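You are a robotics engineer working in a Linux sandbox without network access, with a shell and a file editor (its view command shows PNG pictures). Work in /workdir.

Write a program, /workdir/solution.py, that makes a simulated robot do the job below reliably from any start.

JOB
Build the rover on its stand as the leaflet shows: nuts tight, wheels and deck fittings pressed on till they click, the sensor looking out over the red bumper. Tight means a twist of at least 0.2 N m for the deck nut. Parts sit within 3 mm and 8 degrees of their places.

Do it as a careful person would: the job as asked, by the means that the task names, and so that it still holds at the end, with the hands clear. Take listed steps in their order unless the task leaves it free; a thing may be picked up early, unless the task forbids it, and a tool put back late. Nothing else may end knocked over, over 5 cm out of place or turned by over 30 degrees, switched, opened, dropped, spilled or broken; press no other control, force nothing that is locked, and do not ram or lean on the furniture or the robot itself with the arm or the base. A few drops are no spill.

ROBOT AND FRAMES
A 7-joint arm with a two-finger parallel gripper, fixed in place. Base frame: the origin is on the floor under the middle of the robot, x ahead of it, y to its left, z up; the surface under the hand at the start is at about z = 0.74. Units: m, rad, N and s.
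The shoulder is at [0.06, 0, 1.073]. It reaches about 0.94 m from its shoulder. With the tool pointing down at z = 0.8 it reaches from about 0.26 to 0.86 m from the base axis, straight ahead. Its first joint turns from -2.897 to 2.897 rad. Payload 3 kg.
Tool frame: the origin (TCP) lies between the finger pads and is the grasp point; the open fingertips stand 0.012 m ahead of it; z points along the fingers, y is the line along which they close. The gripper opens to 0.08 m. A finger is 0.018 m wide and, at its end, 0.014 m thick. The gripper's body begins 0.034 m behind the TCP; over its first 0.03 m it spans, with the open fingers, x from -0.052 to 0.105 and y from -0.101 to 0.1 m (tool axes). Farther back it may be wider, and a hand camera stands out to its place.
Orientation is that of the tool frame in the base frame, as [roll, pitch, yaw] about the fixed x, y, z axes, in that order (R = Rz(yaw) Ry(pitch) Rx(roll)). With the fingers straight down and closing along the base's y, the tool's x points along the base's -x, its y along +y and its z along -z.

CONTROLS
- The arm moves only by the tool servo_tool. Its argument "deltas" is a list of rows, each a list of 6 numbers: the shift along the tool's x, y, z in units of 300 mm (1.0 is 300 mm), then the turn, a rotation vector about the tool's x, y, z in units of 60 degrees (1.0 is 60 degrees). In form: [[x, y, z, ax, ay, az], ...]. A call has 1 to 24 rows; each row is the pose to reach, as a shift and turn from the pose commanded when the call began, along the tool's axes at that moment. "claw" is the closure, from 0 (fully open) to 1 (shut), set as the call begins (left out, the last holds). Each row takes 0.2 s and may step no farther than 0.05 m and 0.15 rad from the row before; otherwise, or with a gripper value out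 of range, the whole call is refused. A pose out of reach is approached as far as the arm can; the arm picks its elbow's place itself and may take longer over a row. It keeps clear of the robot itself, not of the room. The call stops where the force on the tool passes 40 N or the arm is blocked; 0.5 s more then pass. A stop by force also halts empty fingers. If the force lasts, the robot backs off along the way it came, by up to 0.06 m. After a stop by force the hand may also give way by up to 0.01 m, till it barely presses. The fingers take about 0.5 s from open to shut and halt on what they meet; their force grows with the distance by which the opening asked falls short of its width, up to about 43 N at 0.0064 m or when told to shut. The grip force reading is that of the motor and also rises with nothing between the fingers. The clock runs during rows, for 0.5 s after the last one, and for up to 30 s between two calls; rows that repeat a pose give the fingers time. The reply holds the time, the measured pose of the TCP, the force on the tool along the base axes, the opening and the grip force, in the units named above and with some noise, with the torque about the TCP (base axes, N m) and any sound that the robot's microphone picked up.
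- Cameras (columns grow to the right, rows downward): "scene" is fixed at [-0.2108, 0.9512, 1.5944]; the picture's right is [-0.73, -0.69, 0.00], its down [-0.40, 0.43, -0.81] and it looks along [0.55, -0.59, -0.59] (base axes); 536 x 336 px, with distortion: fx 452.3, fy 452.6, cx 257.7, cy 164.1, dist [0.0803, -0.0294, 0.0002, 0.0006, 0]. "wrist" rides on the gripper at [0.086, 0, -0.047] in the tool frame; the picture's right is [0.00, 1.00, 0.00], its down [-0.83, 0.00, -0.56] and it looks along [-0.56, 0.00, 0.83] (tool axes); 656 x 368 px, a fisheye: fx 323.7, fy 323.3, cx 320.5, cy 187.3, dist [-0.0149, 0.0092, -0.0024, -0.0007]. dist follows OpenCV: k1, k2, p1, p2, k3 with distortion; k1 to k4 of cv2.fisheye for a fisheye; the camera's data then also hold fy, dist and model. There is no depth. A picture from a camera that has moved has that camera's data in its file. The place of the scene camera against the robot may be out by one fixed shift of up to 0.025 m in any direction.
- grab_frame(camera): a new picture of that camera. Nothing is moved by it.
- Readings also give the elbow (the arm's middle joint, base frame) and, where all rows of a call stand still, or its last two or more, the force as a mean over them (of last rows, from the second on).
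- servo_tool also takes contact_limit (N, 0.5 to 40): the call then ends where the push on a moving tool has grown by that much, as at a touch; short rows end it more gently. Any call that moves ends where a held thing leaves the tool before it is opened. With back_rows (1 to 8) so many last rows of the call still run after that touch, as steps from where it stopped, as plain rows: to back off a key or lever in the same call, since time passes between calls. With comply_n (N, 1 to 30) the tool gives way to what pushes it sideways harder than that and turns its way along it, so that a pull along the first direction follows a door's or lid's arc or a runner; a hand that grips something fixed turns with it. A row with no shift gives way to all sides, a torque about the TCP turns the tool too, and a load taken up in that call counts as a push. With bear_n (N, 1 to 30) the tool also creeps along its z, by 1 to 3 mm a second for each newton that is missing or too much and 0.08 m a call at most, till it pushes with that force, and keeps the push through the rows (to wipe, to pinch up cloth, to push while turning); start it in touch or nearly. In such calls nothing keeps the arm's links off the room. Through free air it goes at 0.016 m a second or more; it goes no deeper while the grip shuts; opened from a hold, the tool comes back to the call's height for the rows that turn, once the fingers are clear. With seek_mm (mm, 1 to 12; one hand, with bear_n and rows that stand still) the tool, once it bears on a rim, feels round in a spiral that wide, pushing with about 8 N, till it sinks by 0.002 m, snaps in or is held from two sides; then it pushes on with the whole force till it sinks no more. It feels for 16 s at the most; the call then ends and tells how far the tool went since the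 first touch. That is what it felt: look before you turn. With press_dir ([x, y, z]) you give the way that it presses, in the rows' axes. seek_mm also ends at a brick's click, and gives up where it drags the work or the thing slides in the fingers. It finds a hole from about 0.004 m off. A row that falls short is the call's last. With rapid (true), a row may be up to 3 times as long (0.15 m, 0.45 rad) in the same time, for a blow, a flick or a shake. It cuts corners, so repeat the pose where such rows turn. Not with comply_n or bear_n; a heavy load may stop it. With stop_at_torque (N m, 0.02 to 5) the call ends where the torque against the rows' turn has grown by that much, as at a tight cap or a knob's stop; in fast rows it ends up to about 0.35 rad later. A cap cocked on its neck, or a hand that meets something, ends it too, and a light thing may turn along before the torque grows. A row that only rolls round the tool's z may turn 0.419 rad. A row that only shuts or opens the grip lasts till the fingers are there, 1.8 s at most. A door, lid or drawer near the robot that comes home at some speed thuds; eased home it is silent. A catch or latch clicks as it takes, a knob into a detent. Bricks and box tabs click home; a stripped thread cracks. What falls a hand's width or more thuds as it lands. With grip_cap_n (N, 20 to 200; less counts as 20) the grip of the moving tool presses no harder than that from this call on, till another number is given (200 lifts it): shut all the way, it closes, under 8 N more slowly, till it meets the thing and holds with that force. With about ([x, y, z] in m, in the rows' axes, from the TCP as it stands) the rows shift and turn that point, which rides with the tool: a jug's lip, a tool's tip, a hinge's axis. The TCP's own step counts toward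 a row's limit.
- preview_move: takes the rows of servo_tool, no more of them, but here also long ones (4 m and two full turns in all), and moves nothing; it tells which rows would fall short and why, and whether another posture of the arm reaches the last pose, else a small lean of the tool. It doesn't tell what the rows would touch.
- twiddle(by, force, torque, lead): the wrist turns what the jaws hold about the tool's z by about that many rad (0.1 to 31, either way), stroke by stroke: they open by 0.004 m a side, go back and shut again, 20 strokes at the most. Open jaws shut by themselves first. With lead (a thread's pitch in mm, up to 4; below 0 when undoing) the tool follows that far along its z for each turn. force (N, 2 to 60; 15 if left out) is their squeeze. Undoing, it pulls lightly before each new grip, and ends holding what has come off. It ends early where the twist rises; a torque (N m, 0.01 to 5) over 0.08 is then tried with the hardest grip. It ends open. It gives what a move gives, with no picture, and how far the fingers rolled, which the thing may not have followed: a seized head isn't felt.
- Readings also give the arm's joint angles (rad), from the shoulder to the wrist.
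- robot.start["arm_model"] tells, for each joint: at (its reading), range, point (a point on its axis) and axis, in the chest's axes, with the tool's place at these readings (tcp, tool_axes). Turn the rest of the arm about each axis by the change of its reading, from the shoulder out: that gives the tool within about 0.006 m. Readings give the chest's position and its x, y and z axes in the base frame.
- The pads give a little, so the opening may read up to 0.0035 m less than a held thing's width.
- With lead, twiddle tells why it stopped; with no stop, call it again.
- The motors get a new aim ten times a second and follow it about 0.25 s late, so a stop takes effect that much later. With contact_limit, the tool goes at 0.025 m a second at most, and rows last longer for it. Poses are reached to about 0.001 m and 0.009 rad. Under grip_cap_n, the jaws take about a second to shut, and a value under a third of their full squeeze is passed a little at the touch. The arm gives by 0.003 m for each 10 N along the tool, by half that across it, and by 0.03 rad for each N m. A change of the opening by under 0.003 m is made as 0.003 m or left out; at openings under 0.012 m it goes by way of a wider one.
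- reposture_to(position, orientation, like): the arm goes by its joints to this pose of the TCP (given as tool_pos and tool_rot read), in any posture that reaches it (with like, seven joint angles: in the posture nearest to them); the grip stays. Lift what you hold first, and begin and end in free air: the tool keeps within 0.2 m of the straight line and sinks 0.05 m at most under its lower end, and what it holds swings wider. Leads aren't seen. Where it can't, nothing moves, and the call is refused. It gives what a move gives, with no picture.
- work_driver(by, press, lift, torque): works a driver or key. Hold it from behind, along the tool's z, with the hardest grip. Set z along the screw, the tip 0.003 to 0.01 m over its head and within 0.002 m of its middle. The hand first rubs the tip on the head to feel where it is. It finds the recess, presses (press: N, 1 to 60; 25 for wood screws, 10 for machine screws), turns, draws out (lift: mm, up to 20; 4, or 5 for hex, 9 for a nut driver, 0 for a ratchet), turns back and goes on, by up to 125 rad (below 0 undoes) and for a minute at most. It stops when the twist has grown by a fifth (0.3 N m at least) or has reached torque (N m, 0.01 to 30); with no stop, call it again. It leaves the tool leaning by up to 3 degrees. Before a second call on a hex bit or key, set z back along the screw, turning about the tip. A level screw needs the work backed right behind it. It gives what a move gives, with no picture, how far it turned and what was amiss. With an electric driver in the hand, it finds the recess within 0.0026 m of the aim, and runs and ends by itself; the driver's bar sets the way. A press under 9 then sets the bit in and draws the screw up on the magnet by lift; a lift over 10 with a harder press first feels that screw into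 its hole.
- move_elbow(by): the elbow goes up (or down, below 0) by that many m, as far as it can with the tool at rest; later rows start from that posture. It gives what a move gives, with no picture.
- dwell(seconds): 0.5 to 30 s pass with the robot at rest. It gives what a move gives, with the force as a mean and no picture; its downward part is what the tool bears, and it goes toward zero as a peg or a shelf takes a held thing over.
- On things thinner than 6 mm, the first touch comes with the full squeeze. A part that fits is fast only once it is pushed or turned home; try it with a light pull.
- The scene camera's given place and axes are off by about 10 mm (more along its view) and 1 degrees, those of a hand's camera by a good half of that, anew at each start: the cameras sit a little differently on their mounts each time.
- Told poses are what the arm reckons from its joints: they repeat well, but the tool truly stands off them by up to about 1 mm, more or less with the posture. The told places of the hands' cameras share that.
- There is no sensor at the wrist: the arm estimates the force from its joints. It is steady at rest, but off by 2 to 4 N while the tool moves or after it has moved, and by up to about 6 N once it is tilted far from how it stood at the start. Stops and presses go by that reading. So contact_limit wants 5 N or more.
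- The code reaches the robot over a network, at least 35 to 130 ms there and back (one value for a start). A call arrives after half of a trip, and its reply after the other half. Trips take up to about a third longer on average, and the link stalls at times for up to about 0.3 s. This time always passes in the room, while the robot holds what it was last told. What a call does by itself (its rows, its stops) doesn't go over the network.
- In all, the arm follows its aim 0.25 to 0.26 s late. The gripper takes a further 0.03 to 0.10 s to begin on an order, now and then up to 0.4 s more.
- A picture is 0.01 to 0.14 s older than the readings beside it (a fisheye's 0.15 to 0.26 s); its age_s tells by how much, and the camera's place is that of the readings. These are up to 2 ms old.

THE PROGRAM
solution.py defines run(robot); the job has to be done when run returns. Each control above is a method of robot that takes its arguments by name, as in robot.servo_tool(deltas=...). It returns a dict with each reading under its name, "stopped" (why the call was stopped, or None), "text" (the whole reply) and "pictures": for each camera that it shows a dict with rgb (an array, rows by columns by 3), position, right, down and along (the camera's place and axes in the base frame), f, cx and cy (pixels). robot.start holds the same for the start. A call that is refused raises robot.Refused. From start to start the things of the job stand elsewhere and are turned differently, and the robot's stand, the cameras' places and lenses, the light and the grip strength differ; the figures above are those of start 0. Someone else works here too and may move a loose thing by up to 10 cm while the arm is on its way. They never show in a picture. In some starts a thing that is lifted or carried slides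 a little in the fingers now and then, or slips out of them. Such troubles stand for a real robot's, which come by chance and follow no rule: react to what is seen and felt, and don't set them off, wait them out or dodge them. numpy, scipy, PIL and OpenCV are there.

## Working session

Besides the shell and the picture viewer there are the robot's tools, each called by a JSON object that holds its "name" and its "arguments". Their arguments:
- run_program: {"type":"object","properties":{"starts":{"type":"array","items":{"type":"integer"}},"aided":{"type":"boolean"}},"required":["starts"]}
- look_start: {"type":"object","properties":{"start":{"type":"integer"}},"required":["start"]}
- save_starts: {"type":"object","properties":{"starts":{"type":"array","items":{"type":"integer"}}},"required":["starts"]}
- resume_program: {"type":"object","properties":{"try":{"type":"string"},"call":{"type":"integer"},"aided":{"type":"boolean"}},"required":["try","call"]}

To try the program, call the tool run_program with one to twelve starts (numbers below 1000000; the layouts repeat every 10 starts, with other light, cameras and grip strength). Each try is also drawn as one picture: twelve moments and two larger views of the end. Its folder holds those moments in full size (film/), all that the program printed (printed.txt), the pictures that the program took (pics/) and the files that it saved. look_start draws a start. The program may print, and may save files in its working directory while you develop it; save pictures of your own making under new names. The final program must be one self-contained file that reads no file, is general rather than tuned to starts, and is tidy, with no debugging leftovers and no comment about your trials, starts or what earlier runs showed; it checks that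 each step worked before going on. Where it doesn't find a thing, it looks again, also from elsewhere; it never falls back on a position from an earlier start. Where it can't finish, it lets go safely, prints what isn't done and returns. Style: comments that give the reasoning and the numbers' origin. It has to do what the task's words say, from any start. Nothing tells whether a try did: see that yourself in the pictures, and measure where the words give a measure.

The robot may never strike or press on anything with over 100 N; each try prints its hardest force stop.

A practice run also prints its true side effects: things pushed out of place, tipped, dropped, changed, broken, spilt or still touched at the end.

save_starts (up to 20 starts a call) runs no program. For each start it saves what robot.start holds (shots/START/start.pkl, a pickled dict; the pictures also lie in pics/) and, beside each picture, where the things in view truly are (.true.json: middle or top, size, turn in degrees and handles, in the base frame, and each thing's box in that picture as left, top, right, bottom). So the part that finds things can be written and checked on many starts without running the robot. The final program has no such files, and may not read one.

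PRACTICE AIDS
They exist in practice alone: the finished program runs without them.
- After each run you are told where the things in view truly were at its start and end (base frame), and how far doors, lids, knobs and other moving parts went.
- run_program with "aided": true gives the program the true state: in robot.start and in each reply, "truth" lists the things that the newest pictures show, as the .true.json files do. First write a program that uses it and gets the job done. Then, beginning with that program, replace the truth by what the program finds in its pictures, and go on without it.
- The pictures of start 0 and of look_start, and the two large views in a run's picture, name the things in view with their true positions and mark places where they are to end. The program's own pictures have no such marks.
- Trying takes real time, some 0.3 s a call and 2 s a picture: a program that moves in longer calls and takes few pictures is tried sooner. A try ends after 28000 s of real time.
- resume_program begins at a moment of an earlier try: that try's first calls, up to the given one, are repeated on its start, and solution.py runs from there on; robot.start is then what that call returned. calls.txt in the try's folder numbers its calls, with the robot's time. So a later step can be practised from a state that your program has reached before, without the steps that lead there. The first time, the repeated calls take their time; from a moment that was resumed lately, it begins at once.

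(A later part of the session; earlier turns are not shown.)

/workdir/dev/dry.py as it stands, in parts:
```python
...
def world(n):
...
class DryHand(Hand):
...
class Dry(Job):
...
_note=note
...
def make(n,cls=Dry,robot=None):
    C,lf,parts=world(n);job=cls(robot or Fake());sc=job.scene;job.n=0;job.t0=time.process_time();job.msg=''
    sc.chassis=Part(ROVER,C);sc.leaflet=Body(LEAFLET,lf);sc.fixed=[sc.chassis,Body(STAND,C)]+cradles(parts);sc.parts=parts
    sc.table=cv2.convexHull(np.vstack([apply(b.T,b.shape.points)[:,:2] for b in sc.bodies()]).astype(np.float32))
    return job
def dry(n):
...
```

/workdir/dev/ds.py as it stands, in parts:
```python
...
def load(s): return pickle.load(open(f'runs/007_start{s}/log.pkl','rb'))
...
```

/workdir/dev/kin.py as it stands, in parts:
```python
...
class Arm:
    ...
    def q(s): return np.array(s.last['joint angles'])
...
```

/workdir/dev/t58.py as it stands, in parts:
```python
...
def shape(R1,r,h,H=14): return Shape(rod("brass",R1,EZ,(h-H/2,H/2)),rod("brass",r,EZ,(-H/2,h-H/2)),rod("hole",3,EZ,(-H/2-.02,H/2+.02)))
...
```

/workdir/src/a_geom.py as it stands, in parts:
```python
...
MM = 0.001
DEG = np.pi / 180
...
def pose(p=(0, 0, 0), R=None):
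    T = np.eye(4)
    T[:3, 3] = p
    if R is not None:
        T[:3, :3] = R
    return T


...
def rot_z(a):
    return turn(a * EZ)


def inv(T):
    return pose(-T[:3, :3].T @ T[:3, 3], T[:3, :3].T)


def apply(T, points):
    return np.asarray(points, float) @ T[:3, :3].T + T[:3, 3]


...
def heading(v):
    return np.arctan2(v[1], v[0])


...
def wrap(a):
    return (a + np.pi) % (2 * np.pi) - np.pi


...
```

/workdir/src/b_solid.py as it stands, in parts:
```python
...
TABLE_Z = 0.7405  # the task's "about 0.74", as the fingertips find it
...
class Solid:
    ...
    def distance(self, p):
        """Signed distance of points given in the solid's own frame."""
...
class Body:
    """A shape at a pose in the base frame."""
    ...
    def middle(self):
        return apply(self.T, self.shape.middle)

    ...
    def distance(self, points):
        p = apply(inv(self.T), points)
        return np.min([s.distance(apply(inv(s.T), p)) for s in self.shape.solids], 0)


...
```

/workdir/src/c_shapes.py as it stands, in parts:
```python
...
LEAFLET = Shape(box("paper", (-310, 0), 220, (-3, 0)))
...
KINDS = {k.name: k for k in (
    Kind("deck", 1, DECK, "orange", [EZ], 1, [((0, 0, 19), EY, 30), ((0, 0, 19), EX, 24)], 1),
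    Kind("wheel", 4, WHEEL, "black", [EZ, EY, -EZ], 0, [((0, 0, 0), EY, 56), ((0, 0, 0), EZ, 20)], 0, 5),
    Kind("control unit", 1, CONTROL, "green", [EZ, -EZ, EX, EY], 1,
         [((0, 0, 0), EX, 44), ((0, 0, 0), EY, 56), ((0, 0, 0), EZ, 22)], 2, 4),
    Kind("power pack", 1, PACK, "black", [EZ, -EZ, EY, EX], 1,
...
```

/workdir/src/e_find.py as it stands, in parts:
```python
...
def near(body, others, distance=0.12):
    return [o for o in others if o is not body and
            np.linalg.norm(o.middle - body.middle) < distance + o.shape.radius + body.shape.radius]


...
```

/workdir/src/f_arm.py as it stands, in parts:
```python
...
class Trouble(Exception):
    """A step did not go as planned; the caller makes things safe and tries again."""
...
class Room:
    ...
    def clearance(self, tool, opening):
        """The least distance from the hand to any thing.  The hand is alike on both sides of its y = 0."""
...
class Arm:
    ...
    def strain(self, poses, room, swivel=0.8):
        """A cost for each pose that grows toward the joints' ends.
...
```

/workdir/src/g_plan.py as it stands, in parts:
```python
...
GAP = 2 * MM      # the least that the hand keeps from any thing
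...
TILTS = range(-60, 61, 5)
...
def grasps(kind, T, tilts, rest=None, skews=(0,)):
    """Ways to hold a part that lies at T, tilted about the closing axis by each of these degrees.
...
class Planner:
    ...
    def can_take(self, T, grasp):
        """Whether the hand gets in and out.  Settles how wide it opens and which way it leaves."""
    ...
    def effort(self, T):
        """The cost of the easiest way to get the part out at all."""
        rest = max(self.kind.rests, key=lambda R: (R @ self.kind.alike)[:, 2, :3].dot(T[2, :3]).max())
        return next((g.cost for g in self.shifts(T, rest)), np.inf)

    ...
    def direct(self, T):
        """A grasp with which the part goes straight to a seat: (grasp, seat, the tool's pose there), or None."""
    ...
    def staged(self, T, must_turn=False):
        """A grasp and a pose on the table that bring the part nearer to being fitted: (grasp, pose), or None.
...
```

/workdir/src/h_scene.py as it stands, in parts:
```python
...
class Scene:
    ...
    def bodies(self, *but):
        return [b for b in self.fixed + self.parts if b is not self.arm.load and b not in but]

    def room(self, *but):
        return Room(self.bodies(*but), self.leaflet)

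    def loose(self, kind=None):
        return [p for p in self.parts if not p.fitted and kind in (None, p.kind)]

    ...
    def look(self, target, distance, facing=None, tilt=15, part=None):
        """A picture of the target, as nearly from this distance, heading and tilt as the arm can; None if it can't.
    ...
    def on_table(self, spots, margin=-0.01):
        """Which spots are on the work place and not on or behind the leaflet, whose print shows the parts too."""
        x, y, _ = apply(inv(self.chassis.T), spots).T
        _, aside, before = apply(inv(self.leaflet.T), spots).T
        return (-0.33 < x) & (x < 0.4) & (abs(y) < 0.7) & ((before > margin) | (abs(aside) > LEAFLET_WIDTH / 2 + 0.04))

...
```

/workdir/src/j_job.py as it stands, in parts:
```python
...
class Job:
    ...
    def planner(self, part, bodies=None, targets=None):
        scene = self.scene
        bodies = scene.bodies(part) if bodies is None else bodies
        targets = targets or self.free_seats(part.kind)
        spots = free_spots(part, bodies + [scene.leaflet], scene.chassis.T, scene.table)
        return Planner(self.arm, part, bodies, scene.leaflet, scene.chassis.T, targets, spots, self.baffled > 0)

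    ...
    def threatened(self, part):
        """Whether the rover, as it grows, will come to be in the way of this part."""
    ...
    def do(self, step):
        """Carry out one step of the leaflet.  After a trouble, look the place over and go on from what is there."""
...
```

```bash
cd /workdir; cat dev/sim.py
```

```text
"""logic test on a crude fake world with rendering. args: layout [p_move p_slide p_slip] ; env S=1 runs the survey"""
exec(open('dev/dry.py').read())
class Sim(Fake):
    def __init__(s,n,ps=(0,0,0)):
        Fake.__init__(s);s.C,lf,s.parts=world(n);s.fixed=[Body(CHASSIS,s.C),Body(STAND,s.C),Body(LEAFLET,lf)]+cradles(s.parts)
        s.rng=np.random.default_rng(n+int(os.environ.get('SEED',0)));s.held=None;s.ps=ps;s.seats=[z for st in seats() for z in st];s.turned=0
        s.cam=dict(START['pictures']['wrist']);P=Picture(s.cam);P.T=np.eye(4)
        u,v=np.meshgrid(np.arange(656),np.arange(368));s.rays=P.rays(np.dstack([u,v]).reshape(-1,2))
        s.mount=inv(s.T)@P.told
        s.start['pictures']=dict(scene=s.render(START['pictures']['scene']),wrist=s.grab_frame()['pictures']['wrist'])
    def render(s,cam,rays=None):
        P=Picture(cam);h,w=cam['rgb'].shape[:2]
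        rays=P.rays(np.dstack(np.meshgrid(np.arange(w),np.arange(h))).reshape(-1,2)) if rays is None else rays@P.T[:3,:3].T
        d,c,nm,o=cast(s.fixed+s.parts+fingers(s.T,s.w),P.eye,rays)
        im=(RGB[c]*(0.72+0.28*nm[:,2:])*135).reshape(h,w,3).astype(np.float32)
        return {**cam,'rgb':np.clip(cv2.GaussianBlur(im,(5,5),0.8)+s.rng.normal(0,2,im.shape),0,255).astype(np.uint8)}
    def grab_frame(s,camera=None):
        T=s.T@s.mount;s.cam.update(position=T[:3,3],right=T[:3,0],down=T[:3,1],along=T[:3,2])
        return {'pictures':{'wrist':s.render(s.cam,s.rays)},'truth':[dict(name=p.kind.name,centre=p.middle) for p in s.parts]}
    def reply(s,text='',stopped=None):
        return {'clock':s.t,'tool_pos':s.T[:3,3],'tool_rot':Rotation.from_matrix(s.T[:3,:3]).as_euler('xyz'),'joint angles':s.q,'grip_width':s.w,'stopped':stopped,'text':text,'force':[0,0,0],'wrist_torque':0}
    def dwell(s,seconds): return s.reply()
    def twiddle(s,**k): s.turned+=1;s.w=0.039;return s.reply('torque asked' if s.turned%3==0 else '')
    def seat(s,p):
        for z in s.seats:
            if z.kind is p.kind and not z.part:
                way=s.C[:3,:3]@z.way;d=(s.C@z.T)[:3,3]-p.T[:3,3];sh=d@way;lat=d-sh*way
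                if np.linalg.norm(lat)<0.012 and -0.01<sh<z.entry+0.004: return z,way,sh,lat
    def drop(s,p):
        r=s.seat(p)
        if r and r[2]<r[0].entry-0.002 and np.linalg.norm(r[3])<0.003:
            p.T=min((s.C@r[0].T@S for S in p.kind.alike),key=lambda T:gap(T,p.T)[1]);r[0].part=p;p.fitted=True;return
        R=max((R@S for R in p.kind.rests for S in p.kind.alike),key=lambda R:R[2,:3]@p.T[2,:3])
        M=(p.T[:3,:3]@R[:3,:3].T);p.T=pose([*p.middle[:2],0])@rot_z(np.arctan2(M[1,0]-M[0,1],M[0,0]+M[1,1]))@R
        if p.kind.name=='wheel' and any(np.linalg.norm(c.middle[:2]-p.middle[:2])<0.008 for c in s.fixed[3:]): p.T=moved(p.T,0.005*EZ)
    def scatter(s,p,rests,reach):
        for _ in range(500):
            T=pose([*(p.middle[:2]+s.rng.uniform(-reach,reach,2)),0])@rot_z(s.rng.uniform(0,7))@rests[s.rng.integers(len(rests))];reach*=1.01
            P=apply(T,p.shape.points)
            if min(b.distance(P).min() for b in s.fixed+s.parts if b is not p)>0.012 and 0.36<np.hypot(*T[:2,3])<0.85: p.T=T;return
    def servo_tool(s,deltas,claw=None,contact_limit=None,bear_n=None,seek_mm=None,press_dir=None,stop_at_torque=None):
        if stop_at_torque: return s.reply('torque grew','x')
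        if claw is not None:
            w=0.08*(1-claw)
            if s.held and w>s.w: s.drop(s.held);s.held=None
            elif not s.held:
                for p in s.parts:
                    P=apply(inv(s.T)@p.T,p.shape.points);P=P[(abs(P[:,0])<0.009)&(P[:,2]<0.012)&(P[:,2]>-0.007)&(abs(P[:,1])<s.w/2+0.001)]
                    if len(P) and np.ptp(P[:,1])>w:
                        w=np.ptp(P[:,1])
                        if not p.fitted: p.T=moved(p.T,-s.T[:3,1]*(P[:,1].max()+P[:,1].min())/2);s.held=p;s.rel=inv(s.T)@p.T
                        else: assert p.kind.name=='nut'
            else: w=s.w
            s.w=w
        if bear_n and s.held and (r:=s.seat(s.held)):
            z,way,sh,lat=r
            if np.linalg.norm(lat)<(seek_mm or 1)*MM:
                s.T=moved(s.T,lat+way*(sh-z.loose));s.held.T=s.T@s.rel;return s.reply('heard: snap'*z.clicks,'sank')
            return s.reply()
        o=s.T;last=np.zeros(6)
        if not 0<len(deltas)<=24: raise s.Refused('rows')
        for d in deltas:
            d=np.array(d)*np.r_[[.3]*3,[60*DEG]*3];a,b=gap(twist(last),twist(d));last=d
            if a>0.05 or b>0.15: raise s.Refused(f'step {a} {b}')
        far=np.linalg.norm(np.array(deltas[-1][:3]))*0.3>0.1
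        if far and not s.held and s.rng.random()<s.ps[0]:
            end=(o@twist(d))[:3,3];c=[p for p in s.parts if not p.fitted and p.kind.name!='wheel' and np.linalg.norm(p.middle-end)<0.08]
            if c: print('  ## moved',c[0].kind.name);s.scatter(c[0],[resting(c[0].shape,c[0].T)],0.07)
        for i,d in enumerate(deltas):
            goal=o@twist(np.array(d)*np.r_[[.3]*3,[60*DEG]*3]);T0=s.T;s.t+=0.2
            q=s.q.copy();q[2]*=0.9;q,ok=s.kin.solve([goal],q,0.0);s.q=q[0]
            if not ok[0]: s.T=s.kin.forward(q)[0][0];return s.reply('out of reach')
            for t in np.linspace(0,1,8 if contact_limit else 2)[1:]:
                s.T=blend(T0,goal,t)
                if s.held:
                    p=s.held;p.T=s.T@s.rel
                    if contact_limit and (r:=s.seat(p)):
                        z,way,sh,lat=r;inn=np.linalg.norm(lat)<0.0008
                        if sh<(z.loose if inn else z.entry-0.0005): return s.reply('heard: snap'*int(z.clicks and inn),'touch')
                    elif contact_limit and goal[2,3]<T0[2,3] and apply(p.T,p.shape.points)[:,2].min()<TABLE_Z-0.0005: return s.reply('','touch')
            if s.held and far and i==len(deltas)//2:
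                if s.rng.random()<s.ps[1]: s.rel=shift(s.rng.normal(0,.003),0,s.rng.uniform(0,.003))@rot_y(s.rng.normal(0,.07))@s.rel;print('  ## slid')
                elif s.rng.random()<s.ps[2]:
                    p=s.held;s.held=None;s.w=0;print('  ## slipped',p.kind.name);s.scatter(p,p.kind.rests,0.05);return s.reply('heard: thud; left the tool','left the tool')
            c=Room([b for b in s.fixed+s.parts if b is not s.held],None).clearance(s.T,s.w+0.002)
            if c==0 and not s.turned%3: print('  ## HAND COLLIDES',s.T[:3,3])
        s.t+=0.6
        return s.reply()
time.sleep=lambda t:None
def checkpoint(*a):pass
n=int(sys.argv[1]);sim=Sim(n,[float(a) for a in sys.argv[2:]] or (0,0,0))
class Spy2:
    def __getattr__(s,k):
        f=getattr(sim,k)
        if k!='grab_frame': return f
        def g(**a): r=f();DEV['truth']=r['truth'];DEV['clock']=sim.t;return r
        return g
job=Job(Spy2()) if os.environ.get('S') else make(n,Job,Spy2())
DEV['troubles']=-100
DEV['model']={k:START[k] for k in ("arm_model", "chest position", "chest axes")}
_n2=note
def note(*a):
    _n2(*a)
    if a[0]=='TROUBLE' and 'no way' in str(a[1]):
        job.hand.grasp=None;pickle.dump(freeze(job),open('v/simfail%d.pkl'%n,'wb'));DEV['nw']=DEV.get('nw',0)+1
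        if DEV['nw']>1: print('RESULT stuck');sys.exit()
if not job.scene.chassis: job.scene.survey()
for step in job.steps: job.do(step)
job.stand_clear()
print('RESULT',n,sum(bool(z.part) for z in sim.seats),'of 18')
```

```bash
cd /workdir; export OMP_NUM_THREADS=1; cat > dev/t64.py <<'E'
import sys; sys.argv=['x']
exec(open('dev/dry.py').read())
rows=[]
for n in range(10):
    C,lf,parts=world(n); L=Body(LEAFLET,lf)
    for p in parts:
        P=apply(inv(C),p.points)
        d=np.hypot(np.maximum(abs(P[:,0])-0.092,0),np.maximum(abs(P[:,1])-0.06,0)).min()
        o=min(q.distance(p.points).min() for q in parts if q is not p)
        rows.append((d,n,p.kind.name,np.round(apply(inv(C),p.middle)[:2]*1000),np.hypot(p.middle[0]-0.06,p.middle[1]),o,L.distance(p.points).min()))
for key,name in ((0,'chassis'),(5,'other'),(6,'leaflet')):
    print(name)
    for r in sorted(rows,key=lambda r:r[key])[:22]: print('  %.3f'%r[key],r[1],r[2],r[3],'r %.2f'%r[4])
print('reach'); 
for r in sorted(rows,key=lambda r:-r[4])[:12]+sorted(rows,key=lambda r:r[4])[:6]: print('  ',r[1],r[2],r[3],'r %.2f'%r[4])
E
timeout 200 python3 dev/t64.py
```

```text
chassis
  0.000 0 control unit [-97.  69.] r 0.50
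  0.000 0 sensor [58. 70.] r 0.35
  0.000 0 spacer [  7. -65.] r 0.46
  0.000 1 control unit [ 55. -74.] r 0.48
  0.000 3 motor [ 37. -72.] r 0.61
  0.000 5 spacer [ 27. -64.] r 0.58
  0.000 6 deck [  4. 110.] r 0.56
  0.000 8 deck [  6. 122.] r 0.61
  0.000 9 sensor [49. 89.] r 0.57
  0.002 2 beacon [-107.   49.] r 0.62
  0.005 1 nut [38. 78.] r 0.59
  0.007 3 power pack [ -92. -100.] r 0.74
  0.007 1 nut [-69.  79.] r 0.67
  0.008 8 power pack [-127.  -78.] r 0.77
  0.008 7 sensor [-131.   13.] r 0.80
  0.008 4 motor [135. -40.] r 0.44
  0.009 4 spacer [ 65. -76.] r 0.52
  0.011 6 motor [ 67. -88.] r 0.52
  0.011 5 beacon [-115.  -44.] r 0.71
  0.015 7 deck [-29. 137.] r 0.69
  0.016 8 spacer [-116.  -28.] r 0.74
  0.016 8 motor [ 85. -95.] r 0.57
other
  0.019 9 beacon [-49. 340.] r 0.73
  0.019 9 beacon [-43. 387.] r 0.75
  0.023 5 motor [ 140. -269.] r 0.61
  0.023 5 power pack [  59. -281.] r 0.68
  0.023 9 motor [  75. -189.] r 0.58
  0.023 9 motor [  76. -260.] r 0.61
  0.024 3 motor [   9. -135.] r 0.66
  0.024 3 motor [  75. -192.] r 0.62
  0.027 2 control unit [135. 140.] r 0.38
  0.027 2 deck [-15. 153.] r 0.53
  0.027 8 power pack [-127.  -78.] r 0.77
  0.028 8 spacer [-116.  -28.] r 0.74
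  0.028 0 control unit [-97.  69.] r 0.50
  0.028 0 deck [-26. 181.] r 0.42
  0.028 3 motor [ 37. -72.] r 0.61
  0.029 6 deck [  4. 110.] r 0.56
  0.029 6 nut [142. 155.] r 0.43
  0.029 0 motor [ 144. -132.] r 0.40
  0.029 0 motor [ 125. -205.] r 0.47
  0.029 3 deck [ 86. 180.] r 0.53
  0.029 3 beacon [111. 314.] r 0.54
  0.030 8 motor [-104. -148.] r 0.77
leaflet
  0.031 5 nut [-173.  172.] r 0.73
  0.039 3 spacer [-202. -116.] r 0.85
  0.047 2 spacer [-125. -102.] r 0.68
  0.048 7 wheel [-121. -340.] r 0.89
  0.052 4 deck [-41. 156.] r 0.61
  0.063 9 nut [-168.   26.] r 0.78
  0.064 6 beacon [-138.  -59.] r 0.71
  0.067 5 sensor [-194.  330.] r 0.77
  0.071 7 sensor [-131.   13.] r 0.80
  0.072 8 sensor [-175.  336.] r 0.82
  0.077 1 spacer [-116. -108.] r 0.62
  0.078 1 power pack [-150. -202.] r 0.63
  0.079 1 deck [-32. 217.] r 0.74
  0.080 3 nut [-155.  217.] r 0.77
  0.081 4 power pack [-134. -317.] r 0.80
  0.084 0 power pack [-117. -112.] r 0.59
  0.084 7 power pack [ -96. -168.] r 0.80
  0.085 0 deck [-26. 181.] r 0.42
  0.086 5 motor [-101. -225.] r 0.77
  0.087 9 power pack [-138.  -78.] r 0.76
  0.088 5 beacon [-115.  -44.] r 0.71
  0.088 8 power pack [-127.  -78.] r 0.77
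reach
   7 wheel [-121. -340.] r 0.89
   7 beacon [-128.  459.] r 0.88
   6 spacer [-157. -411.] r 0.87
   3 spacer [-202. -116.] r 0.85
   1 wheel [-77. 318.] r 0.84
   5 wheel [ -19. -408.] r 0.82
   9 wheel [-120. -342.] r 0.82
   6 control unit [-234.  249.] r 0.82
   8 sensor [-175.  336.] r 0.82
   3 wheel [ -25. -383.] r 0.81
   4 power pack [-134. -317.] r 0.80
   7 sensor [-131.   13.] r 0.80
   1 motor [ 168. -263.] r 0.30
   2 nut [208. 189.] r 0.31
   0 beacon [165. -58.] r 0.33
   0 sensor [58. 70.] r 0.35
   2 control unit [135. 140.] r 0.38
   2 motor [153.   4.] r 0.38
```

```bash
cd /workdir; export OMP_NUM_THREADS=1; cat > dev/mc2.py <<'E'
"""where is there no plan for a part laid out alone? args: seed duration"""
import sys; SEED,DUR=int(sys.argv[1]),float(sys.argv[2]); sys.argv=['x']
exec(open('dev/dry.py').read())
ZONES={'power pack':(-.46,0),'spacer':(-.44,0),'control unit':(-.08,.45),'nut':(-.12,.45),'beacon':(-.15,.46),'sensor':(-.08,.4),'motor':(-.3,0)}
def alone(n,name,T=None):
    job=make(n);sc=job.scene;part=sc.loose(KINDS[name])[0]
    sc.parts=[part]+[p for p in sc.parts if p.kind.name=='wheel' and p is not part]
    if T is not None: part.T=T
    return job,part
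def solve(job,part):
    for b in (0,1):
        job.baffled=b;P=job.planner(part)
        if P.direct(part.T) or P.staged(part.T): return b
    return 2
def sample_case(rng):
    n=int(rng.integers(10));name=rng.choice(['power pack','spacer','spacer','control unit','nut','nut','beacon','beacon','sensor','motor','motor'])
    job,part=alone(n,name);sc=job.scene;C=sc.chassis.T;k=part.kind;tries=0
    while True:
        x,y,a=rng.uniform(-.24,.21),rng.uniform(*ZONES[name]),rng.uniform(0,360)
        if name=='motor': a=rng.uniform(-35,35)+180*rng.integers(2); x=rng.uniform(-.12,.17)
        T=pose([*apply(C,[x,y,0])[:2],0])@rot_z(heading(C[:,0])+a*DEG)@k.laid[rng.integers(len(k.laid))]
        P=apply(T,k.shape.points);r=np.hypot(T[0,3]-0.06,T[1,3])
        if r>0.88 or r<0.3 or (abs(x)<0.105 and abs(y)<0.063): continue
        d=[b.distance(P).min() for b in sc.bodies(part)]
        if min(d[1:])<0.02 or d[0]<0.002 or sc.leaflet.distance(P).min()<0.025 or not sc.on_table(T[:3,3]): continue
        tries+=1
        if abs(x)<0.15 and abs(y)<0.11 or r>0.8 or r<0.37 or sc.leaflet.distance(P).min()<0.06 or min(d[2:])<0.04: break
    part.T=T
    return job,part,dict(n=n,name=name,x=x,y=y,a=a,r=r,T=T,tries=tries,leaf=sc.leaflet.distance(P).min(),cr=min(d[2:]))
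if DUR:
  rng=np.random.default_rng(SEED);t0=time.time();out=[]
  while time.time()-t0<DUR:
    job,part,c=sample_case(rng);t=time.time();c['res']=solve(job,part);c['t']=time.time()-t;out.append(c)
  pickle.dump(out,open(f'v/mcb{SEED}.pkl','wb'))
E
cat > dev/mc2s.py <<'E'
import pickle,glob,sys,numpy as np
O=[c for f in sys.argv[1:] for c in pickle.load(open(f,'rb'))]
print(len(O),'tries',sum(c['tries'] for c in O),[sum(c['res']==k for c in O) for k in range(3)], 'fail per layout ~',13*sum(c['res']==2 for c in O)/sum(c['tries'] for c in O))
for i,c in sorted(enumerate(O),key=lambda t:t[1]['name']):
    if c['res']==2: print(i,c['n'],c['name'],'x %.0f y %.0f a %.0f r %.2f leaf %.0f cradle %.0f t %.0f'%(c['x']*1000,c['y']*1000,c['a'],c['r'],c['leaf']*1000,c['cr']*1000,c['t']))
E
(timeout 570 python3 dev/mc2.py 1 500 > v/o1.txt 2>&1 &); timeout 570 python3 dev/mc2.py 2 500; sleep 20; cat v/o1.txt; python3 dev/mc2s.py v/mcb1.pkl v/mcb2.pkl
```

```text
1230 tries 3092 [1217, 0, 13] fail per layout ~ 0.05465717981888745
181 1 beacon x 20 y 412 a 214 r 0.85 leaf 240 cradle 52 t 2
861 7 beacon x -143 y -17 a 61 r 0.82 leaf 66 cradle 285 t 2
924 7 beacon x -170 y 376 a 249 r 0.87 leaf 251 cradle 107 t 2
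550 7 control unit x -142 y 427 a 14 r 0.88 leaf 281 cradle 109 t 1
703 7 nut x -134 y -0 a 254 r 0.80 leaf 78 cradle 264 t 2
966 1 nut x -175 y 266 a 126 r 0.87 leaf 26 cradle 44 t 2
681 7 power pack x -48 y -421 a 316 r 0.87 leaf 146 cradle 35 t 1
627 7 sensor x -166 y 350 a 73 r 0.87 leaf 213 cradle 82 t 2
679 8 sensor x -238 y 325 a 77 r 0.87 leaf 50 cradle 168 t 1
108 7 spacer x -151 y -11 a 128 r 0.82 leaf 65 cradle 284 t 2
1200 9 spacer x -119 y -411 a 36 r 0.85 leaf 232 cradle 41 t 2
1201 9 spacer x -122 y -402 a 83 r 0.85 leaf 223 cradle 32 t 2
1228 9 spacer x -152 y -400 a 330 r 0.87 leaf 205 cradle 22 t 1
```

```bash
cd /workdir; export OMP_NUM_THREADS=1; cat > dev/mc2d.py <<'E'
import sys; FILES=sys.argv[1:]; sys.argv=['x','0','0']
exec(open('dev/mc2.py').read())
O=[c for fn in FILES for c in pickle.load(open(fn,'rb'))]
for i,c in sorted(enumerate(O),key=lambda t:t[1]['name']):
    if c['res']<2: continue
    job,part=alone(c['n'],c['name'],c['T']);sc=job.scene
    r0=solve(job,part)
    sc.parts=[part]; r1=solve(job,part)
    job.baffled=1;P=job.planner(part)
    rest=max(part.kind.rests,key=lambda R:(R@part.kind.alike)[:,2,:3].dot(part.T[2,:3]).max())
    G=grasps(part.kind,part.T,TILTS,rest,(0,-40,-20,20,40)); tools=np.array([part.T@g.hold for g in G])
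    q,ok=job.arm.kinematics.solve(tools); s=job.arm.strain(tools,P.room,1.5)<np.inf; s2=P.strain(tools)<np.inf
    cl=np.array([P.room.clearance(t,g.width+7*MM)>=GAP if o else False for t,g,o in zip(tools,G,ok)])
    take=sum(P.can_take(part.T,g) for g,a,b in zip(G,s2,cl) if a and b)
    print(i,c['n'],c['name'],'x %.0f y %.0f r %.2f'%(c['x']*1000,c['y']*1000,c['r']),'yaw vs radial %.0f'%(wrap(heading(part.T[:,1])-heading(part.middle-[0.06,0,0]))/DEG),'res',r0,'no wheels',r1,'| grasps',len(G),'ik',ok.sum(),'links',s.sum(),'hover',s2.sum(),'clear&ik',cl.sum(),'all',(cl&s2).sum(),'take',take,flush=True)
E
timeout 500 python3 dev/mc2d.py v/mcb1.pkl v/mcb2.pkl
```

```text
181 1 beacon x 20 y 412 r 0.85 yaw vs radial 14 res 2 no wheels 0 | grasps 1084 ik 95 links 92 hover 92 clear&ik 76 all 76 take 74
861 7 beacon x -143 y -17 r 0.82 yaw vs radial -51 res 2 no wheels 2 | grasps 1084 ik 338 links 256 hover 256 clear&ik 0 all 0 take 0
924 7 beacon x -170 y 376 r 0.87 yaw vs radial -25 res 2 no wheels 0 | grasps 1084 ik 10 links 10 hover 10 clear&ik 10 all 10 take 10
550 7 control unit x -142 y 427 r 0.88 yaw vs radial -52 res 2 no wheels 0 | grasps 912 ik 17 links 16 hover 16 clear&ik 17 all 16 take 10
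703 7 nut x -134 y -0 r 0.80 yaw vs radial 158 res 2 no wheels 2 | grasps 5400 ik 2187 links 1652 hover 1652 clear&ik 0 all 0 take 0
966 1 nut x -175 y 266 r 0.87 yaw vs radial 79 res 2 no wheels 2 | grasps 5400 ik 269 links 0 hover 0 clear&ik 135 all 0 take 0
681 7 power pack x -48 y -421 r 0.87 yaw vs radial -168 res 2 no wheels 0 | grasps 1216 ik 82 links 74 hover 74 clear&ik 71 all 64 take 64
627 7 sensor x -166 y 350 r 0.87 yaw vs radial 2 res 2 no wheels 2 | grasps 1258 ik 0 links 0 hover 0 clear&ik 0 all 0 take 0
679 8 sensor x -238 y 325 r 0.87 yaw vs radial 0 res 2 no wheels 2 | grasps 1258 ik 0 links 0 hover 0 clear&ik 0 all 0 take 0
108 7 spacer x -151 y -11 r 0.82 yaw vs radial 32 res 2 no wheels 2 | grasps 5472 ik 1598 links 1047 hover 1047 clear&ik 0 all 0 take 0
1200 9 spacer x -119 y -411 r 0.85 yaw vs radial -85 res 2 no wheels 0 | grasps 5472 ik 699 links 671 hover 671 clear&ik 587 all 575 take 575
1201 9 spacer x -122 y -402 r 0.85 yaw vs radial -37 res 2 no wheels 0 | grasps 5472 ik 747 links 715 hover 715 clear&ik 603 all 595 take 595
1228 9 spacer x -152 y -400 r 0.87 yaw vs radial -149 res 2 no wheels 0 | grasps 5472 ik 238 links 214 hover 214 clear&ik 144 all 144 take 144
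```

```bash
cd /workdir; export OMP_NUM_THREADS=1; cat > dev/dry2.py <<'E'
"""dry run with the retry flow. args: layouts"""
import sys; ARGS=sys.argv[1:]; sys.argv=['x']
exec(open('dev/dry.py').read())
def note(*a):
    if VERB>1 and str(a[0]).startswith('travel'):_note(*a)
def checkpoint(*a): pass
_take=DryHand.take
def take(s,part,g,planner):
    s.arm.failed.append(part.T@g.hold); s.origin=part.T
    try: r=_take(s,part,g,planner)
    except AssertionError as e: raise Trouble('assert '+str(e))
    s.arm.failed.pop(); return r
DryHand.take=take
def wrapf(fn):
    def g(s,*a):
        try: return fn(s,*a)
        except AssertionError as e: raise Trouble('assert '+str(e))
    return g
DryHand.put=wrapf(DryHand.put); DryHand.install=wrapf(DryHand.install)
def empty(s):
    if s.arm.load: s.arm.load.T=s.hand.origin; s.arm.load=None
    return s.arm.T[:3,3]
Dry.empty_hand=empty
def review(s,spot):
    for a in (0,60,-60):
        try: s.look(np.r_[spot[:2],TABLE_Z+0.02],0.25,heading(spot)+a*DEG,25)
        except Trouble: pass
Scene.review=review; Arm.picture=lambda s:None
import io,contextlib
for a in ARGS:
    n=int(a); job=make(n); sc=job.scene; DEV['troubles']=-100; res='ok'
    buf=io.StringIO()
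    with contextlib.redirect_stdout(sys.stdout if VERB else buf):
        for step in job.steps:
            try: job.do(step)
            except Stuck as e:
                k=step[0].kind
                res=f"STUCK {e} {[(np.round(apply(inv(sc.chassis.T),p.middle)[:2]*1000),round(float(np.hypot(p.middle[0]-0.06,p.middle[1])),2)) for p in sc.loose(k)]}"; break
            except Exception as e: res='EXC '+str(e); break
    print(n,res,'takes',job.n,'cpu',round(time.process_time()-job.t0),[l[22:-1] for l in buf.getvalue().splitlines() if l.startswith('Trying')],flush=True)
E
(V=1 timeout 570 python3 dev/dry2.py 246 251 212 > v/o1.txt 2>&1 &); V=1 timeout 570 python3 dev/dry2.py 222 227 231 | cut -c1-150; sleep 5; cut -c1-150 v/o1.txt
```

```text
      fake miss [-0.42  0.79  1.96] [ 0.48  0.39 -0.09] [ 1.228 -0.026 -0.272  2.872  0.518  0.085 -3.648]
      fake miss [ 0.14 -0.31 10.65] [-0.88  0.2  -0.09] [ 2.862 -0.239 -2.015  2.959 -0.244 -0.169 -3.648]
      fake miss [ 0.26 -0.28 11.65] [-0.96  0.2  -0.09] [ 2.862 -0.247 -2.017  2.96  -0.247 -0.158 -3.648]
Trying again, because the arm finds no way to get there.
      fake miss [-0.86  1.01  2.17] [ 0.55  0.48 -0.11] [ 1.161  0.029  0.009  2.867  0.868  0.059 -3.648]
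      fake miss [ 0.14 -0.31 10.65] [-0.88  0.2  -0.09] [ 2.862 -0.239 -2.015  2.959 -0.244 -0.169 -3.648]
      fake miss [ 0.26 -0.28 11.65] [-0.96  0.2  -0.09] [ 2.862 -0.247 -2.017  2.96  -0.247 -0.158 -3.648]
Trying again, because the arm finds no way to get there.
      fake miss [-0.86  1.01  2.17] [ 0.55  0.48 -0.11] [ 1.161  0.029  0.009  2.867  0.868  0.059 -3.648]
      fake miss [ 0.14 -0.31 10.65] [-0.88  0.2  -0.09] [ 2.862 -0.239 -2.015  2.959 -0.244 -0.169 -3.648]
      fake miss [ 0.26 -0.28 11.65] [-0.96  0.2  -0.09] [ 2.862 -0.247 -2.017  2.96  -0.247 -0.158 -3.648]
Trying again, because the arm finds no way to get there.
      fake miss [-0.86  1.01  2.17] [ 0.55  0.48 -0.11] [ 1.161  0.029  0.009  2.867  0.868  0.059 -3.648]
      fake miss [ 0.14 -0.31 10.65] [-0.88  0.2  -0.09] [ 2.862 -0.239 -2.015  2.959 -0.244 -0.169 -3.648]
      fake miss [ 0.26 -0.28 11.65] [-0.96  0.2  -0.09] [ 2.862 -0.247 -2.017  2.96  -0.247 -0.158 -3.648]
Trying again, because the arm finds no way to get there.
      fake miss [-0.86  1.01  2.17] [ 0.55  0.48 -0.11] [ 1.161  0.029  0.009  2.867  0.868  0.059 -3.648]
      fake miss [ 0.14 -0.31 10.65] [-0.88  0.2  -0.09] [ 2.862 -0.239 -2.015  2.959 -0.244 -0.169 -3.648]
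      fake miss [ 0.26 -0.28 11.65] [-0.96  0.2  -0.09] [ 2.862 -0.247 -2.017  2.96  -0.247 -0.158 -3.648]
Trying again, because the arm finds no way to get there.
      fake miss [-0.86  1.01  2.17] [ 0.55  0.48 -0.11] [ 1.161  0.029  0.009  2.867  0.868  0.059 -3.648]
      fake miss [ 0.14 -0.31 10.65] [-0.88  0.2  -0.09] [ 2.862 -0.239 -2.015  2.959 -0.244 -0.169 -3.648]
      fake miss [ 0.26 -0.28 11.65] [-0.96  0.2  -0.09] [ 2.862 -0.247 -2.017  2.96  -0.247 -0.158 -3.648]
Trying again, because the arm finds no way to get there.
      fake miss [-0.86  1.01  2.17] [ 0.55  0.48 -0.11] [ 1.161  0.029  0.009  2.867  0.868  0.059 -3.648]
      fake miss [ 0.14 -0.31 10.65] [-0.88  0.2  -0.09] [ 2.862 -0.239 -2.015  2.959 -0.244 -0.169 -3.648]
      fake miss [ 0.26 -0.28 11.65] [-0.96  0.2  -0.09] [ 2.862 -0.247 -2.017  2.96  -0.247 -0.158 -3.648]
Trying again, because the arm finds no way to get there.
      fake miss [-0.86  1.01  2.17] [ 0.55  0.48 -0.11] [ 1.161  0.029  0.009  2.867  0.868  0.059 -3.648]
      fake miss [ 0.14 -0.31 10.65] [-0.88  0.2  -0.09] [ 2.862 -0.239 -2.015  2.959 -0.244 -0.169 -3.648]
      fake miss [ 0.26 -0.28 11.65] [-0.96  0.2  -0.09] [ 2.862 -0.247 -2.017  2.96  -0.247 -0.158 -3.648]
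Trying again, because the arm finds no way to get there.
      fake miss [-0.86  1.01  2.17] [ 0.55  0.48 -0.11] [ 1.161  0.029  0.009  2.867  0.868  0.059 -3.648]
      fake miss [ 0.14 -0.31 10.65] [-0.88  0.2  -0.09] [ 2.862 -0.239 -2.015  2.959 -0.244 -0.169 -3.648]
      fake miss [ 0.26 -0.28 11.65] [-0.96  0.2  -0.09] [ 2.862 -0.247 -2.017  2.96  -0.247 -0.158 -3.648]
Trying again, because the arm finds no way to get there.
      fake miss [-0.86  1.01  2.17] [ 0.55  0.48 -0.11] [ 1.161  0.029  0.009  2.867  0.868  0.059 -3.648]
      fake miss [ 0.14 -0.31 10.65] [-0.88  0.2  -0.09] [ 2.862 -0.239 -2.015  2.959 -0.244 -0.169 -3.648]
      fake miss [ 0.26 -0.28 11.65] [-0.96  0.2  -0.09] [ 2.862 -0.247 -2.017  2.96  -0.247 -0.158 -3.648]
Trying again, because the arm finds no way to get there.
      fake miss [-0.86  1.01  2.17] [ 0.55  0.48 -0.11] [ 1.161  0.029  0.009  2.867  0.868  0.059 -3.648]
      fake miss [ 0.14 -0.31 10.65] [-0.88  0.2  -0.09] [ 2.862 -0.239 -2.015  2.959 -0.244 -0.169 -3.648]
      fake miss [ 0.26 -0.28 11.65] [-0.96  0.2  -0.09] [ 2.862 -0.247 -2.017  2.96  -0.247 -0.158 -3.648]
Trying again, because the arm finds no way to get there.
      fake miss [-0.86  1.01  2.17] [ 0.55  0.48 -0.11] [ 1.161  0.029  0.009  2.867  0.868  0.059 -3.648]
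      fake miss [ 0.14 -0.31 10.65] [-0.88  0.2  -0.09] [ 2.862 -0.239 -2.015  2.959 -0.244 -0.169 -3.648]
      fake miss [ 0.26 -0.28 11.65] [-0.96  0.2  -0.09] [ 2.862 -0.247 -2.017  2.96  -0.247 -0.158 -3.648]
Trying again, because the arm finds no way to get there.
      fake miss [-0.86  1.01  2.17] [ 0.55  0.48 -0.11] [ 1.161  0.029  0.009  2.867  0.868  0.059 -3.648]
      fake miss [ 0.14 -0.31 10.65] [-0.88  0.2  -0.09] [ 2.862 -0.239 -2.015  2.959 -0.244 -0.169 -3.648]
      fake miss [ 0.26 -0.28 11.65] [-0.96  0.2  -0.09] [ 2.862 -0.247 -2.017  2.96  -0.247 -0.158 -3.648]
Trying again, because the arm finds no way to get there.
      fake miss [-0.86  1.01  2.17] [ 0.55  0.48 -0.11] [ 1.161  0.029  0.009  2.867  0.868  0.059 -3.648]
      fake miss [ 0.14 -0.31 10.65] [-0.88  0.2  -0.09] [ 2.862 -0.239 -2.015  2.959 -0.244 -0.169 -3.648]
      fake miss [ 0.26 -0.28 11.65] [-0.96  0.2  -0.09] [ 2.862 -0.247 -2.017  2.96  -0.247 -0.158 -3.648]
Trying again, because the arm finds no way to get there.
      fake miss [-0.86  1.01  2.17] [ 0.55  0.48 -0.11] [ 1.161  0.029  0.009  2.867  0.868  0.059 -3.648]
      fake miss [ 0.14 -0.31 10.65] [-0.88  0.2  -0.09] [ 2.862 -0.239 -2.015  2.959 -0.244 -0.169 -3.648]
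      fake miss [ 0.26 -0.28 11.65] [-0.96  0.2  -0.09] [ 2.862 -0.247 -2.017  2.96  -0.247 -0.158 -3.648]
Trying again, because the arm finds no way to get there.
      fake miss [-0.86  1.01  2.17] [ 0.55  0.48 -0.11] [ 1.161  0.029  0.009  2.867  0.868  0.059 -3.648]
      fake miss [ 0.14 -0.31 10.65] [-0.88  0.2  -0.09] [ 2.862 -0.239 -2.015  2.959 -0.244 -0.169 -3.648]
      fake miss [ 0.26 -0.28 11.65] [-0.96  0.2  -0.09] [ 2.862 -0.247 -2.017  2.96  -0.247 -0.158 -3.648]
Trying again, because the arm finds no way to get there.
      fake miss [-0.86  1.01  2.17] [ 0.55  0.48 -0.11] [ 1.161  0.029  0.009  2.867  0.868  0.059 -3.648]
      fake miss [ 0.14 -0.31 10.65] [-0.88  0.2  -0.09] [ 2.862 -0.239 -2.015  2.959 -0.244 -0.169 -3.648]
      fake miss [ 0.26 -0.28 11.65] [-0.96  0.2  -0.09] [ 2.862 -0.247 -2.017  2.96  -0.247 -0.158 -3.648]
Trying again, because the arm finds no way to get there.
      fake miss [-0.86  1.01  2.17] [ 0.55  0.48 -0.11] [ 1.161  0.029  0.009  2.867  0.868  0.059 -3.648]
      fake miss [ 0.14 -0.31 10.65] [-0.88  0.2  -0.09] [ 2.862 -0.239 -2.015  2.959 -0.244 -0.169 -3.648]
      fake miss [ 0.26 -0.28 11.65] [-0.96  0.2  -0.09] [ 2.862 -0.247 -2.017  2.96  -0.247 -0.158 -3.648]
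Trying again, because the arm finds no way to get there.
      fake miss [-0.86  1.01  2.17] [ 0.55  0.48 -0.11] [ 1.161  0.029  0.009  2.867  0.868  0.059 -3.648]
      fake miss [ 0.14 -0.31 10.65] [-0.88  0.2  -0.09] [ 2.862 -0.239 -2.015  2.959 -0.244 -0.169 -3.648]
      fake miss [ 0.26 -0.28 11.65] [-0.96  0.2  -0.09] [ 2.862 -0.247 -2.017  2.96  -0.247 -0.158 -3.648]
Trying again, because the arm finds no way to get there.
      fake miss [-0.86  1.01  2.17] [ 0.55  0.48 -0.11] [ 1.161  0.029  0.009  2.867  0.868  0.059 -3.648]
      fake miss [ 0.14 -0.31 10.65] [-0.88  0.2  -0.09] [ 2.862 -0.239 -2.015  2.959 -0.244 -0.169 -3.648]
      fake miss [ 0.26 -0.28 11.65] [-0.96  0.2  -0.09] [ 2.862 -0.247 -2.017  2.96  -0.247 -0.158 -3.648]
Trying again, because the arm finds no way to get there.
      fake miss [-0.86  1.01  2.17] [ 0.55  0.48 -0.11] [ 1.161  0.029  0.009  2.867  0.868  0.059 -3.648]
      fake miss [ 0.14 -0.31 10.65] [-0.88  0.2  -0.09] [ 2.862 -0.239 -2.015  2.959 -0.244 -0.169 -3.648]
      fake miss [ 0.26 -0.28 11.65] [-0.96  0.2  -0.09] [ 2.862 -0.247 -2.017  2.96  -0.247 -0.158 -3.648]
Trying again, because the arm finds no way to get there.
      fake miss [-0.86  1.01  2.17] [ 0.55  0.48 -0.11] [ 1.161  0.029  0.009  2.867  0.868  0.059 -3.648]
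      fake miss [ 0.14 -0.31 10.65] [-0.88  0.2  -0.09] [ 2.862 -0.239 -2.015  2.959 -0.244 -0.169 -3.648]
      fake miss [ 0.26 -0.28 11.65] [-0.96  0.2  -0.09] [ 2.862 -0.247 -2.017  2.96  -0.247 -0.158 -3.648]
Trying again, because the arm finds no way to get there.
222 STUCK a power pack could not be fitted [(array([ 184., -353.]), 0.58)] takes 22 cpu 286 []
    MOVE motor at [  56. -200.] r0.69 lean 0 op+16 w62 cost 2.6 -> [ 118. -157.] lean 0 t1.4 z [33, 33] [12]
    MOVE motor at [ -98. -278.] r0.86 lean 30 op+16 w19 cost 2.6 -> [ 112. -167.] lean 30 t3.2 z [32, 30, 50, 50, 38, 32, 33] [15]
Trying again, because there is no way to take a spacer.
Trying again, because there is no way to take a spacer.
Trying again, because there is no way to take a spacer.
227 STUCK there is no way to take a spacer [(array([-110.,   -9.]), 0.78), (array([-145.,  -16.]), 0.81)] takes 7 cpu 54 []
    MOVE sensor at [-120.   35.] r0.74 lean 10 op+16 w46 cost 0.5 -> [  67. -159.] lean 10 t3.6 z [83, 94, 83, 83, 75, 42, 33, 33] [9]
    MOVE motor at [129. -22.] r0.51 lean 15 op+16 w19 cost 2.4 -> [ -58. -263.] lean 15 t4.4 z [55, 88, 103, 85, 65, 51, 40, 32, 33, 33] [15]
    MOVE spacer at [-32. -86.] r0.61 lean 25 op+16 w15 cost 2.4 -> [ -60. -195.] lean 25 t2.4 z [53, 57, 33, 33, 33] [20]
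    MOVE nut at [-81.  98.] r0.75 lean 20 op+16 w26 cost 2.5 -> [ 75. 150.] lean 20 t2.2 z [33, 33, 33, 33] [29]
Trying again, because there is no way to take a nut.
Trying again, because there is no way to take a nut.
Trying again, because there is no way to take a nut.
231 STUCK there is no way to take a nut [(array([-177.,  251.]), 0.86)] takes 13 cpu 37 []
    MOVE motor at [107. -59.] r0.51 lean 20 op+16 w19 cost 4.5 -> [ 113. -163.] lean 20 t2.0 z [66, 33, 33, 33] [12]
    MOVE motor at [ -4. -71.] r0.62 lean 25 op+16 w62 cost 4.1 -> [   2. -173.] lean 25 t1.6 z [41, 33, 33] [15]
    MOVE wheel at [-140. -291.] r0.81 lean 10 op+16 w20 cost 1.8 -> [ -15. -195.] lean 5 t2.2 z [33, 33, 33, 33] [29]
    MOVE control unit at [-168.  440.] r0.88 lean 20 op+16 w44 cost 1.9 -> [-30. 180.] lean 20 t3.4 z [32, 39, 39, 30, 30, 31, 32] [32]
    MOVE beacon at [-182.   45.] r0.79 lean 10 op+16 w24 cost 3.3 -> [ 98. 157.] lean 5 t4.0 z [52, 65, 93, 102, 82, 65, 65, 40, 33] [38]
    MOVE beacon at [ 90. 165.] r0.53 lean 35 op+16 w16 cost 4.9 -> [ 90. 165.] lean 55 t6.2 z [33, 41, 41, 51, 64, 63, 62, 62, 61, 52, 37, 30, 33] [41
Trying again, because there is no way to take a beacon.
Trying again, because there is no way to take a beacon.
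Trying again, because there is no way to take a beacon.
246 STUCK there is no way to take a beacon [(array([ 5., 66.]), 0.56)] takes 22 cpu 54 []
    MOVE motor at [122. -46.] r0.50 lean 15 op+16 w19 cost 3.4 -> [  -6. -171.] lean 15 t2.6 z [83, 74, 40, 32, 33] [13]
    MOVE spacer at [-163.  -23.] r0.75 lean 5 op+16 w15 cost 1.0 -> [ -60. -165.] lean 5 t2.4 z [33, 33, 33, 33, 33] [19]
    MOVE nut at [-38. 105.] r0.72 lean 10 op+16 w26 cost 2.1 -> [ 60. 150.] lean 10 t1.8 z [33, 33, 33] [27]
    MOVE beacon at [160. 418.] r0.86 lean 35 op+16 w16 cost 4.6 -> [ 90. 180.] lean 55 t3.8 z [32, 38, 36, 34, 34, 34, 36, 30] [37]
Trying again, because there is no way to take a beacon.
Trying again, because there is no way to take a beacon.
Trying again, because there is no way to take a beacon.
251 STUCK there is no way to take a beacon [(array([ 49., -65.]), 0.49)] takes 20 cpu 50 []
    MOVE beacon at [129.   4.] r0.43 lean 20 op+7 w24 cost 8.8 -> [177.  -4.] lean 5 t1.4 z [33, 32] [8]
      fake miss [10.3  13.03 -0.47] [-0.95  3.22  4.4 ] [ 0.076  1.214  1.055  1.381  2.862 -0.576 -2.267]
      fake miss [ 9.73 15.94  2.04] [-0.02  4.15  4.74] [ 0.028  1.423  1.21   0.991  2.862 -0.576 -2.173]
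      fake miss [0.18 5.5  2.62] [0.55 1.24 0.94] [ 0.113  1.447  1.318  0.745  2.862 -0.576 -2.12 ]
      fake miss [-1.25  2.28  2.9 ] [0.45 0.25 0.  ] [ 0.283  1.335  1.333  0.483  2.684 -0.53  -1.894]
Trying again, because the arm finds no way to get there.
      fake miss [ 2.37 -4.86 -6.37] [-0.96 -0.47  0.  ] [ 0.364  1.248  1.04   0.47   2.862 -0.496 -1.914]
      fake miss [-0.63  1.51  1.96] [0.3  0.13 0.  ] [ 0.425  1.191  0.922  0.478  2.763 -0.488 -1.81 ]
      fake miss [ 0.26 -0.75 -1.16] [-0.16 -0.06 -0.  ] [ 0.449  1.21   0.777  0.47   2.828 -0.391 -1.756]
      fake miss [ 0.23 -0.69 -1.29] [-0.16 -0.05  0.  ] [ 0.445  1.244  0.708  0.47   2.862 -0.3   -1.734]
      fake miss [ 0.16 -0.35 -0.85] [-0.09 -0.04  0.  ] [ 0.397  1.293  0.751  0.495  2.862 -0.203 -1.776]
      fake miss [-0.32  0.97  2.05] [0.24 0.08 0.  ] [ 0.42   1.234  0.737  0.483  2.763 -0.252 -1.641]
Trying again, because the arm finds no way to get there.
    MOVE sensor at [-137.   32.] r0.69 lean 50 op+11 w22 cost 15.3 -> [126. 367.] lean 50 t5.8 z [35, 52, 33, 52, 66, 63, 83, 66, 54, 41, 33, 33] [60]
    MOVE motor at [ -22. -208.] r0.64 lean 0 op+16 w62 cost 2.3 -> [  51. -159.] lean 0 t1.8 z [33, 33, 33] [68]
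    MOVE beacon at [180. -15.] r0.39 lean 55 op+11 w16 cost 7.4 -> [105. 150.] lean 35 t5.4 z [30, 68, 106, 130, 129, 147, 139, 111, 78, 42, 33] [85]
    MOVE beacon at [-70. 426.] r0.71 lean 35 op+16 w16 cost 5.2 -> [ 30. 225.] lean 55 t4.2 z [33, 40, 50, 48, 61, 61, 47, 37, 31] [88]
    MOVE sensor at [120. 345.] r0.51 lean 45 op+16 w46 cost 3.9 -> [ 90. 241.] lean 41 t3.6 z [30, 32, 37, 32, 29, 28, 30, 33] [92]
212 ok takes 26 cpu 93 []
```

```bash
cd /workdir; export OMP_NUM_THREADS=1; cat > dev/t65.py <<'E'
import sys; sys.argv=['x']
exec(open('dev/dry.py').read())
for n,xy in ((246,(5,66)),(251,(49,-65)),(222,(130,3)),(227,(-110,-9))):
    job=make(n);sc=job.scene;C=sc.chassis.T
    part=min(sc.parts,key=lambda p:np.linalg.norm(apply(inv(C),p.middle)[:2]*1000-xy))
    print(n,part.kind.name,'axis',(inv(C)@part.T)[:3,2],'y',(inv(C)@part.T)[:3,1],'chassis r',np.hypot(C[0,3]-.06,C[1,3]),'robot at',apply(inv(C),[0.06,0,0.8]))
    print('  near',[(p.kind.name,np.round(apply(inv(C),p.middle)[:2]*1000),round(p.distance(part.points).min()*1000)) for p in near(part,sc.loose(),0.11)])
    for b in (0,1):
        job.baffled=b
        now=[b for b in sc.bodies() if b not in sc.loose()]
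        print('  bold',b,'effort alone',job.planner(part,now).effort(part.T),'among',job.planner(part).effort(part.T),'threatened',job.threatened(part)); part.cleared=None
        for o in near(part,sc.loose(),0.11): print('     without',o.kind.name,job.planner(part,sc.bodies(part,o)).effort(part.T),'movable',bool(job.planner(o).staged(o.T)))
E
timeout 550 python3 dev/t65.py
```

```text
246 beacon axis [-0.729 -0.684  0.   ] y [0. 0. 1.] chassis r 0.567627868541932 robot at [0.563 0.072 0.006]
  near [('deck', array([-41., 208.]), 68), ('motor', array([107., -59.]), 119), ('motor', array([ -4., -71.]), 108)]
  bold 0 effort alone inf among inf threatened False
     without deck inf movable True
     without motor inf movable True
     without motor inf movable True
  bold 1 effort alone inf among inf threatened False
     without deck inf movable True
     without motor inf movable True
     without motor inf movable True
251 beacon axis [0.823 0.568 0.   ] y [-0. -0.  1.] chassis r 0.5669357559387711 robot at [ 0.463 -0.327  0.006]
  near [('motor', array([122., -46.]), 32), ('motor', array([  25., -140.]), 46), ('control unit', array([177.,  10.]), 115)]
  bold 0 effort alone inf among inf threatened False
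     without motor inf movable True
     without motor inf movable True
     without control unit inf movable True
  bold 1 effort alone 10.768125069640602 among 10.768125069640602 threatened True
     without motor 10.768125069640602 movable True
     without motor 10.768125069640602 movable True
     without control unit 10.768125069640602 movable True
222 sensor axis [-0.096 -0.993  0.07 ] y [ 0.995 -0.096 -0.   ] chassis r 0.5265403016384943 robot at [0.512 0.122 0.006]
  near [('deck', array([-25., 187.]), 132), ('motor', array([  23., -120.]), 96), ('motor', array([  97., -155.]), 113)]
  bold 0 effort alone 13.720059401825468 among 13.720059401825468 threatened True
     without deck 13.720059401825468 movable True
     without motor 13.720059401825468 movable True
     without motor 13.720059401825468 movable True
  bold 1 effort alone 12.387646387499334 among 12.387646387499334 threatened True
     without deck 12.387646387499334 movable True
     without motor 12.387646387499334 movable True
     without motor 12.387646387499334 movable True
227 spacer axis [0. 0. 1.] y [-0.184 -0.983  0.   ] chassis r 0.6657864723026253 robot at [0.662 0.073 0.005]
  near [('deck', array([-10., 163.]), 83), ('spacer', array([-145.,  -16.]), 21), ('beacon', array([-175.,   54.]), 74)]
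  bold 0 effort alone inf among inf threatened False
     without deck inf movable True
     without spacer inf movable False
     without beacon inf movable True
  bold 1 effort alone inf among inf threatened False
     without deck inf movable True
     without spacer inf movable False
     without beacon inf movable True
```

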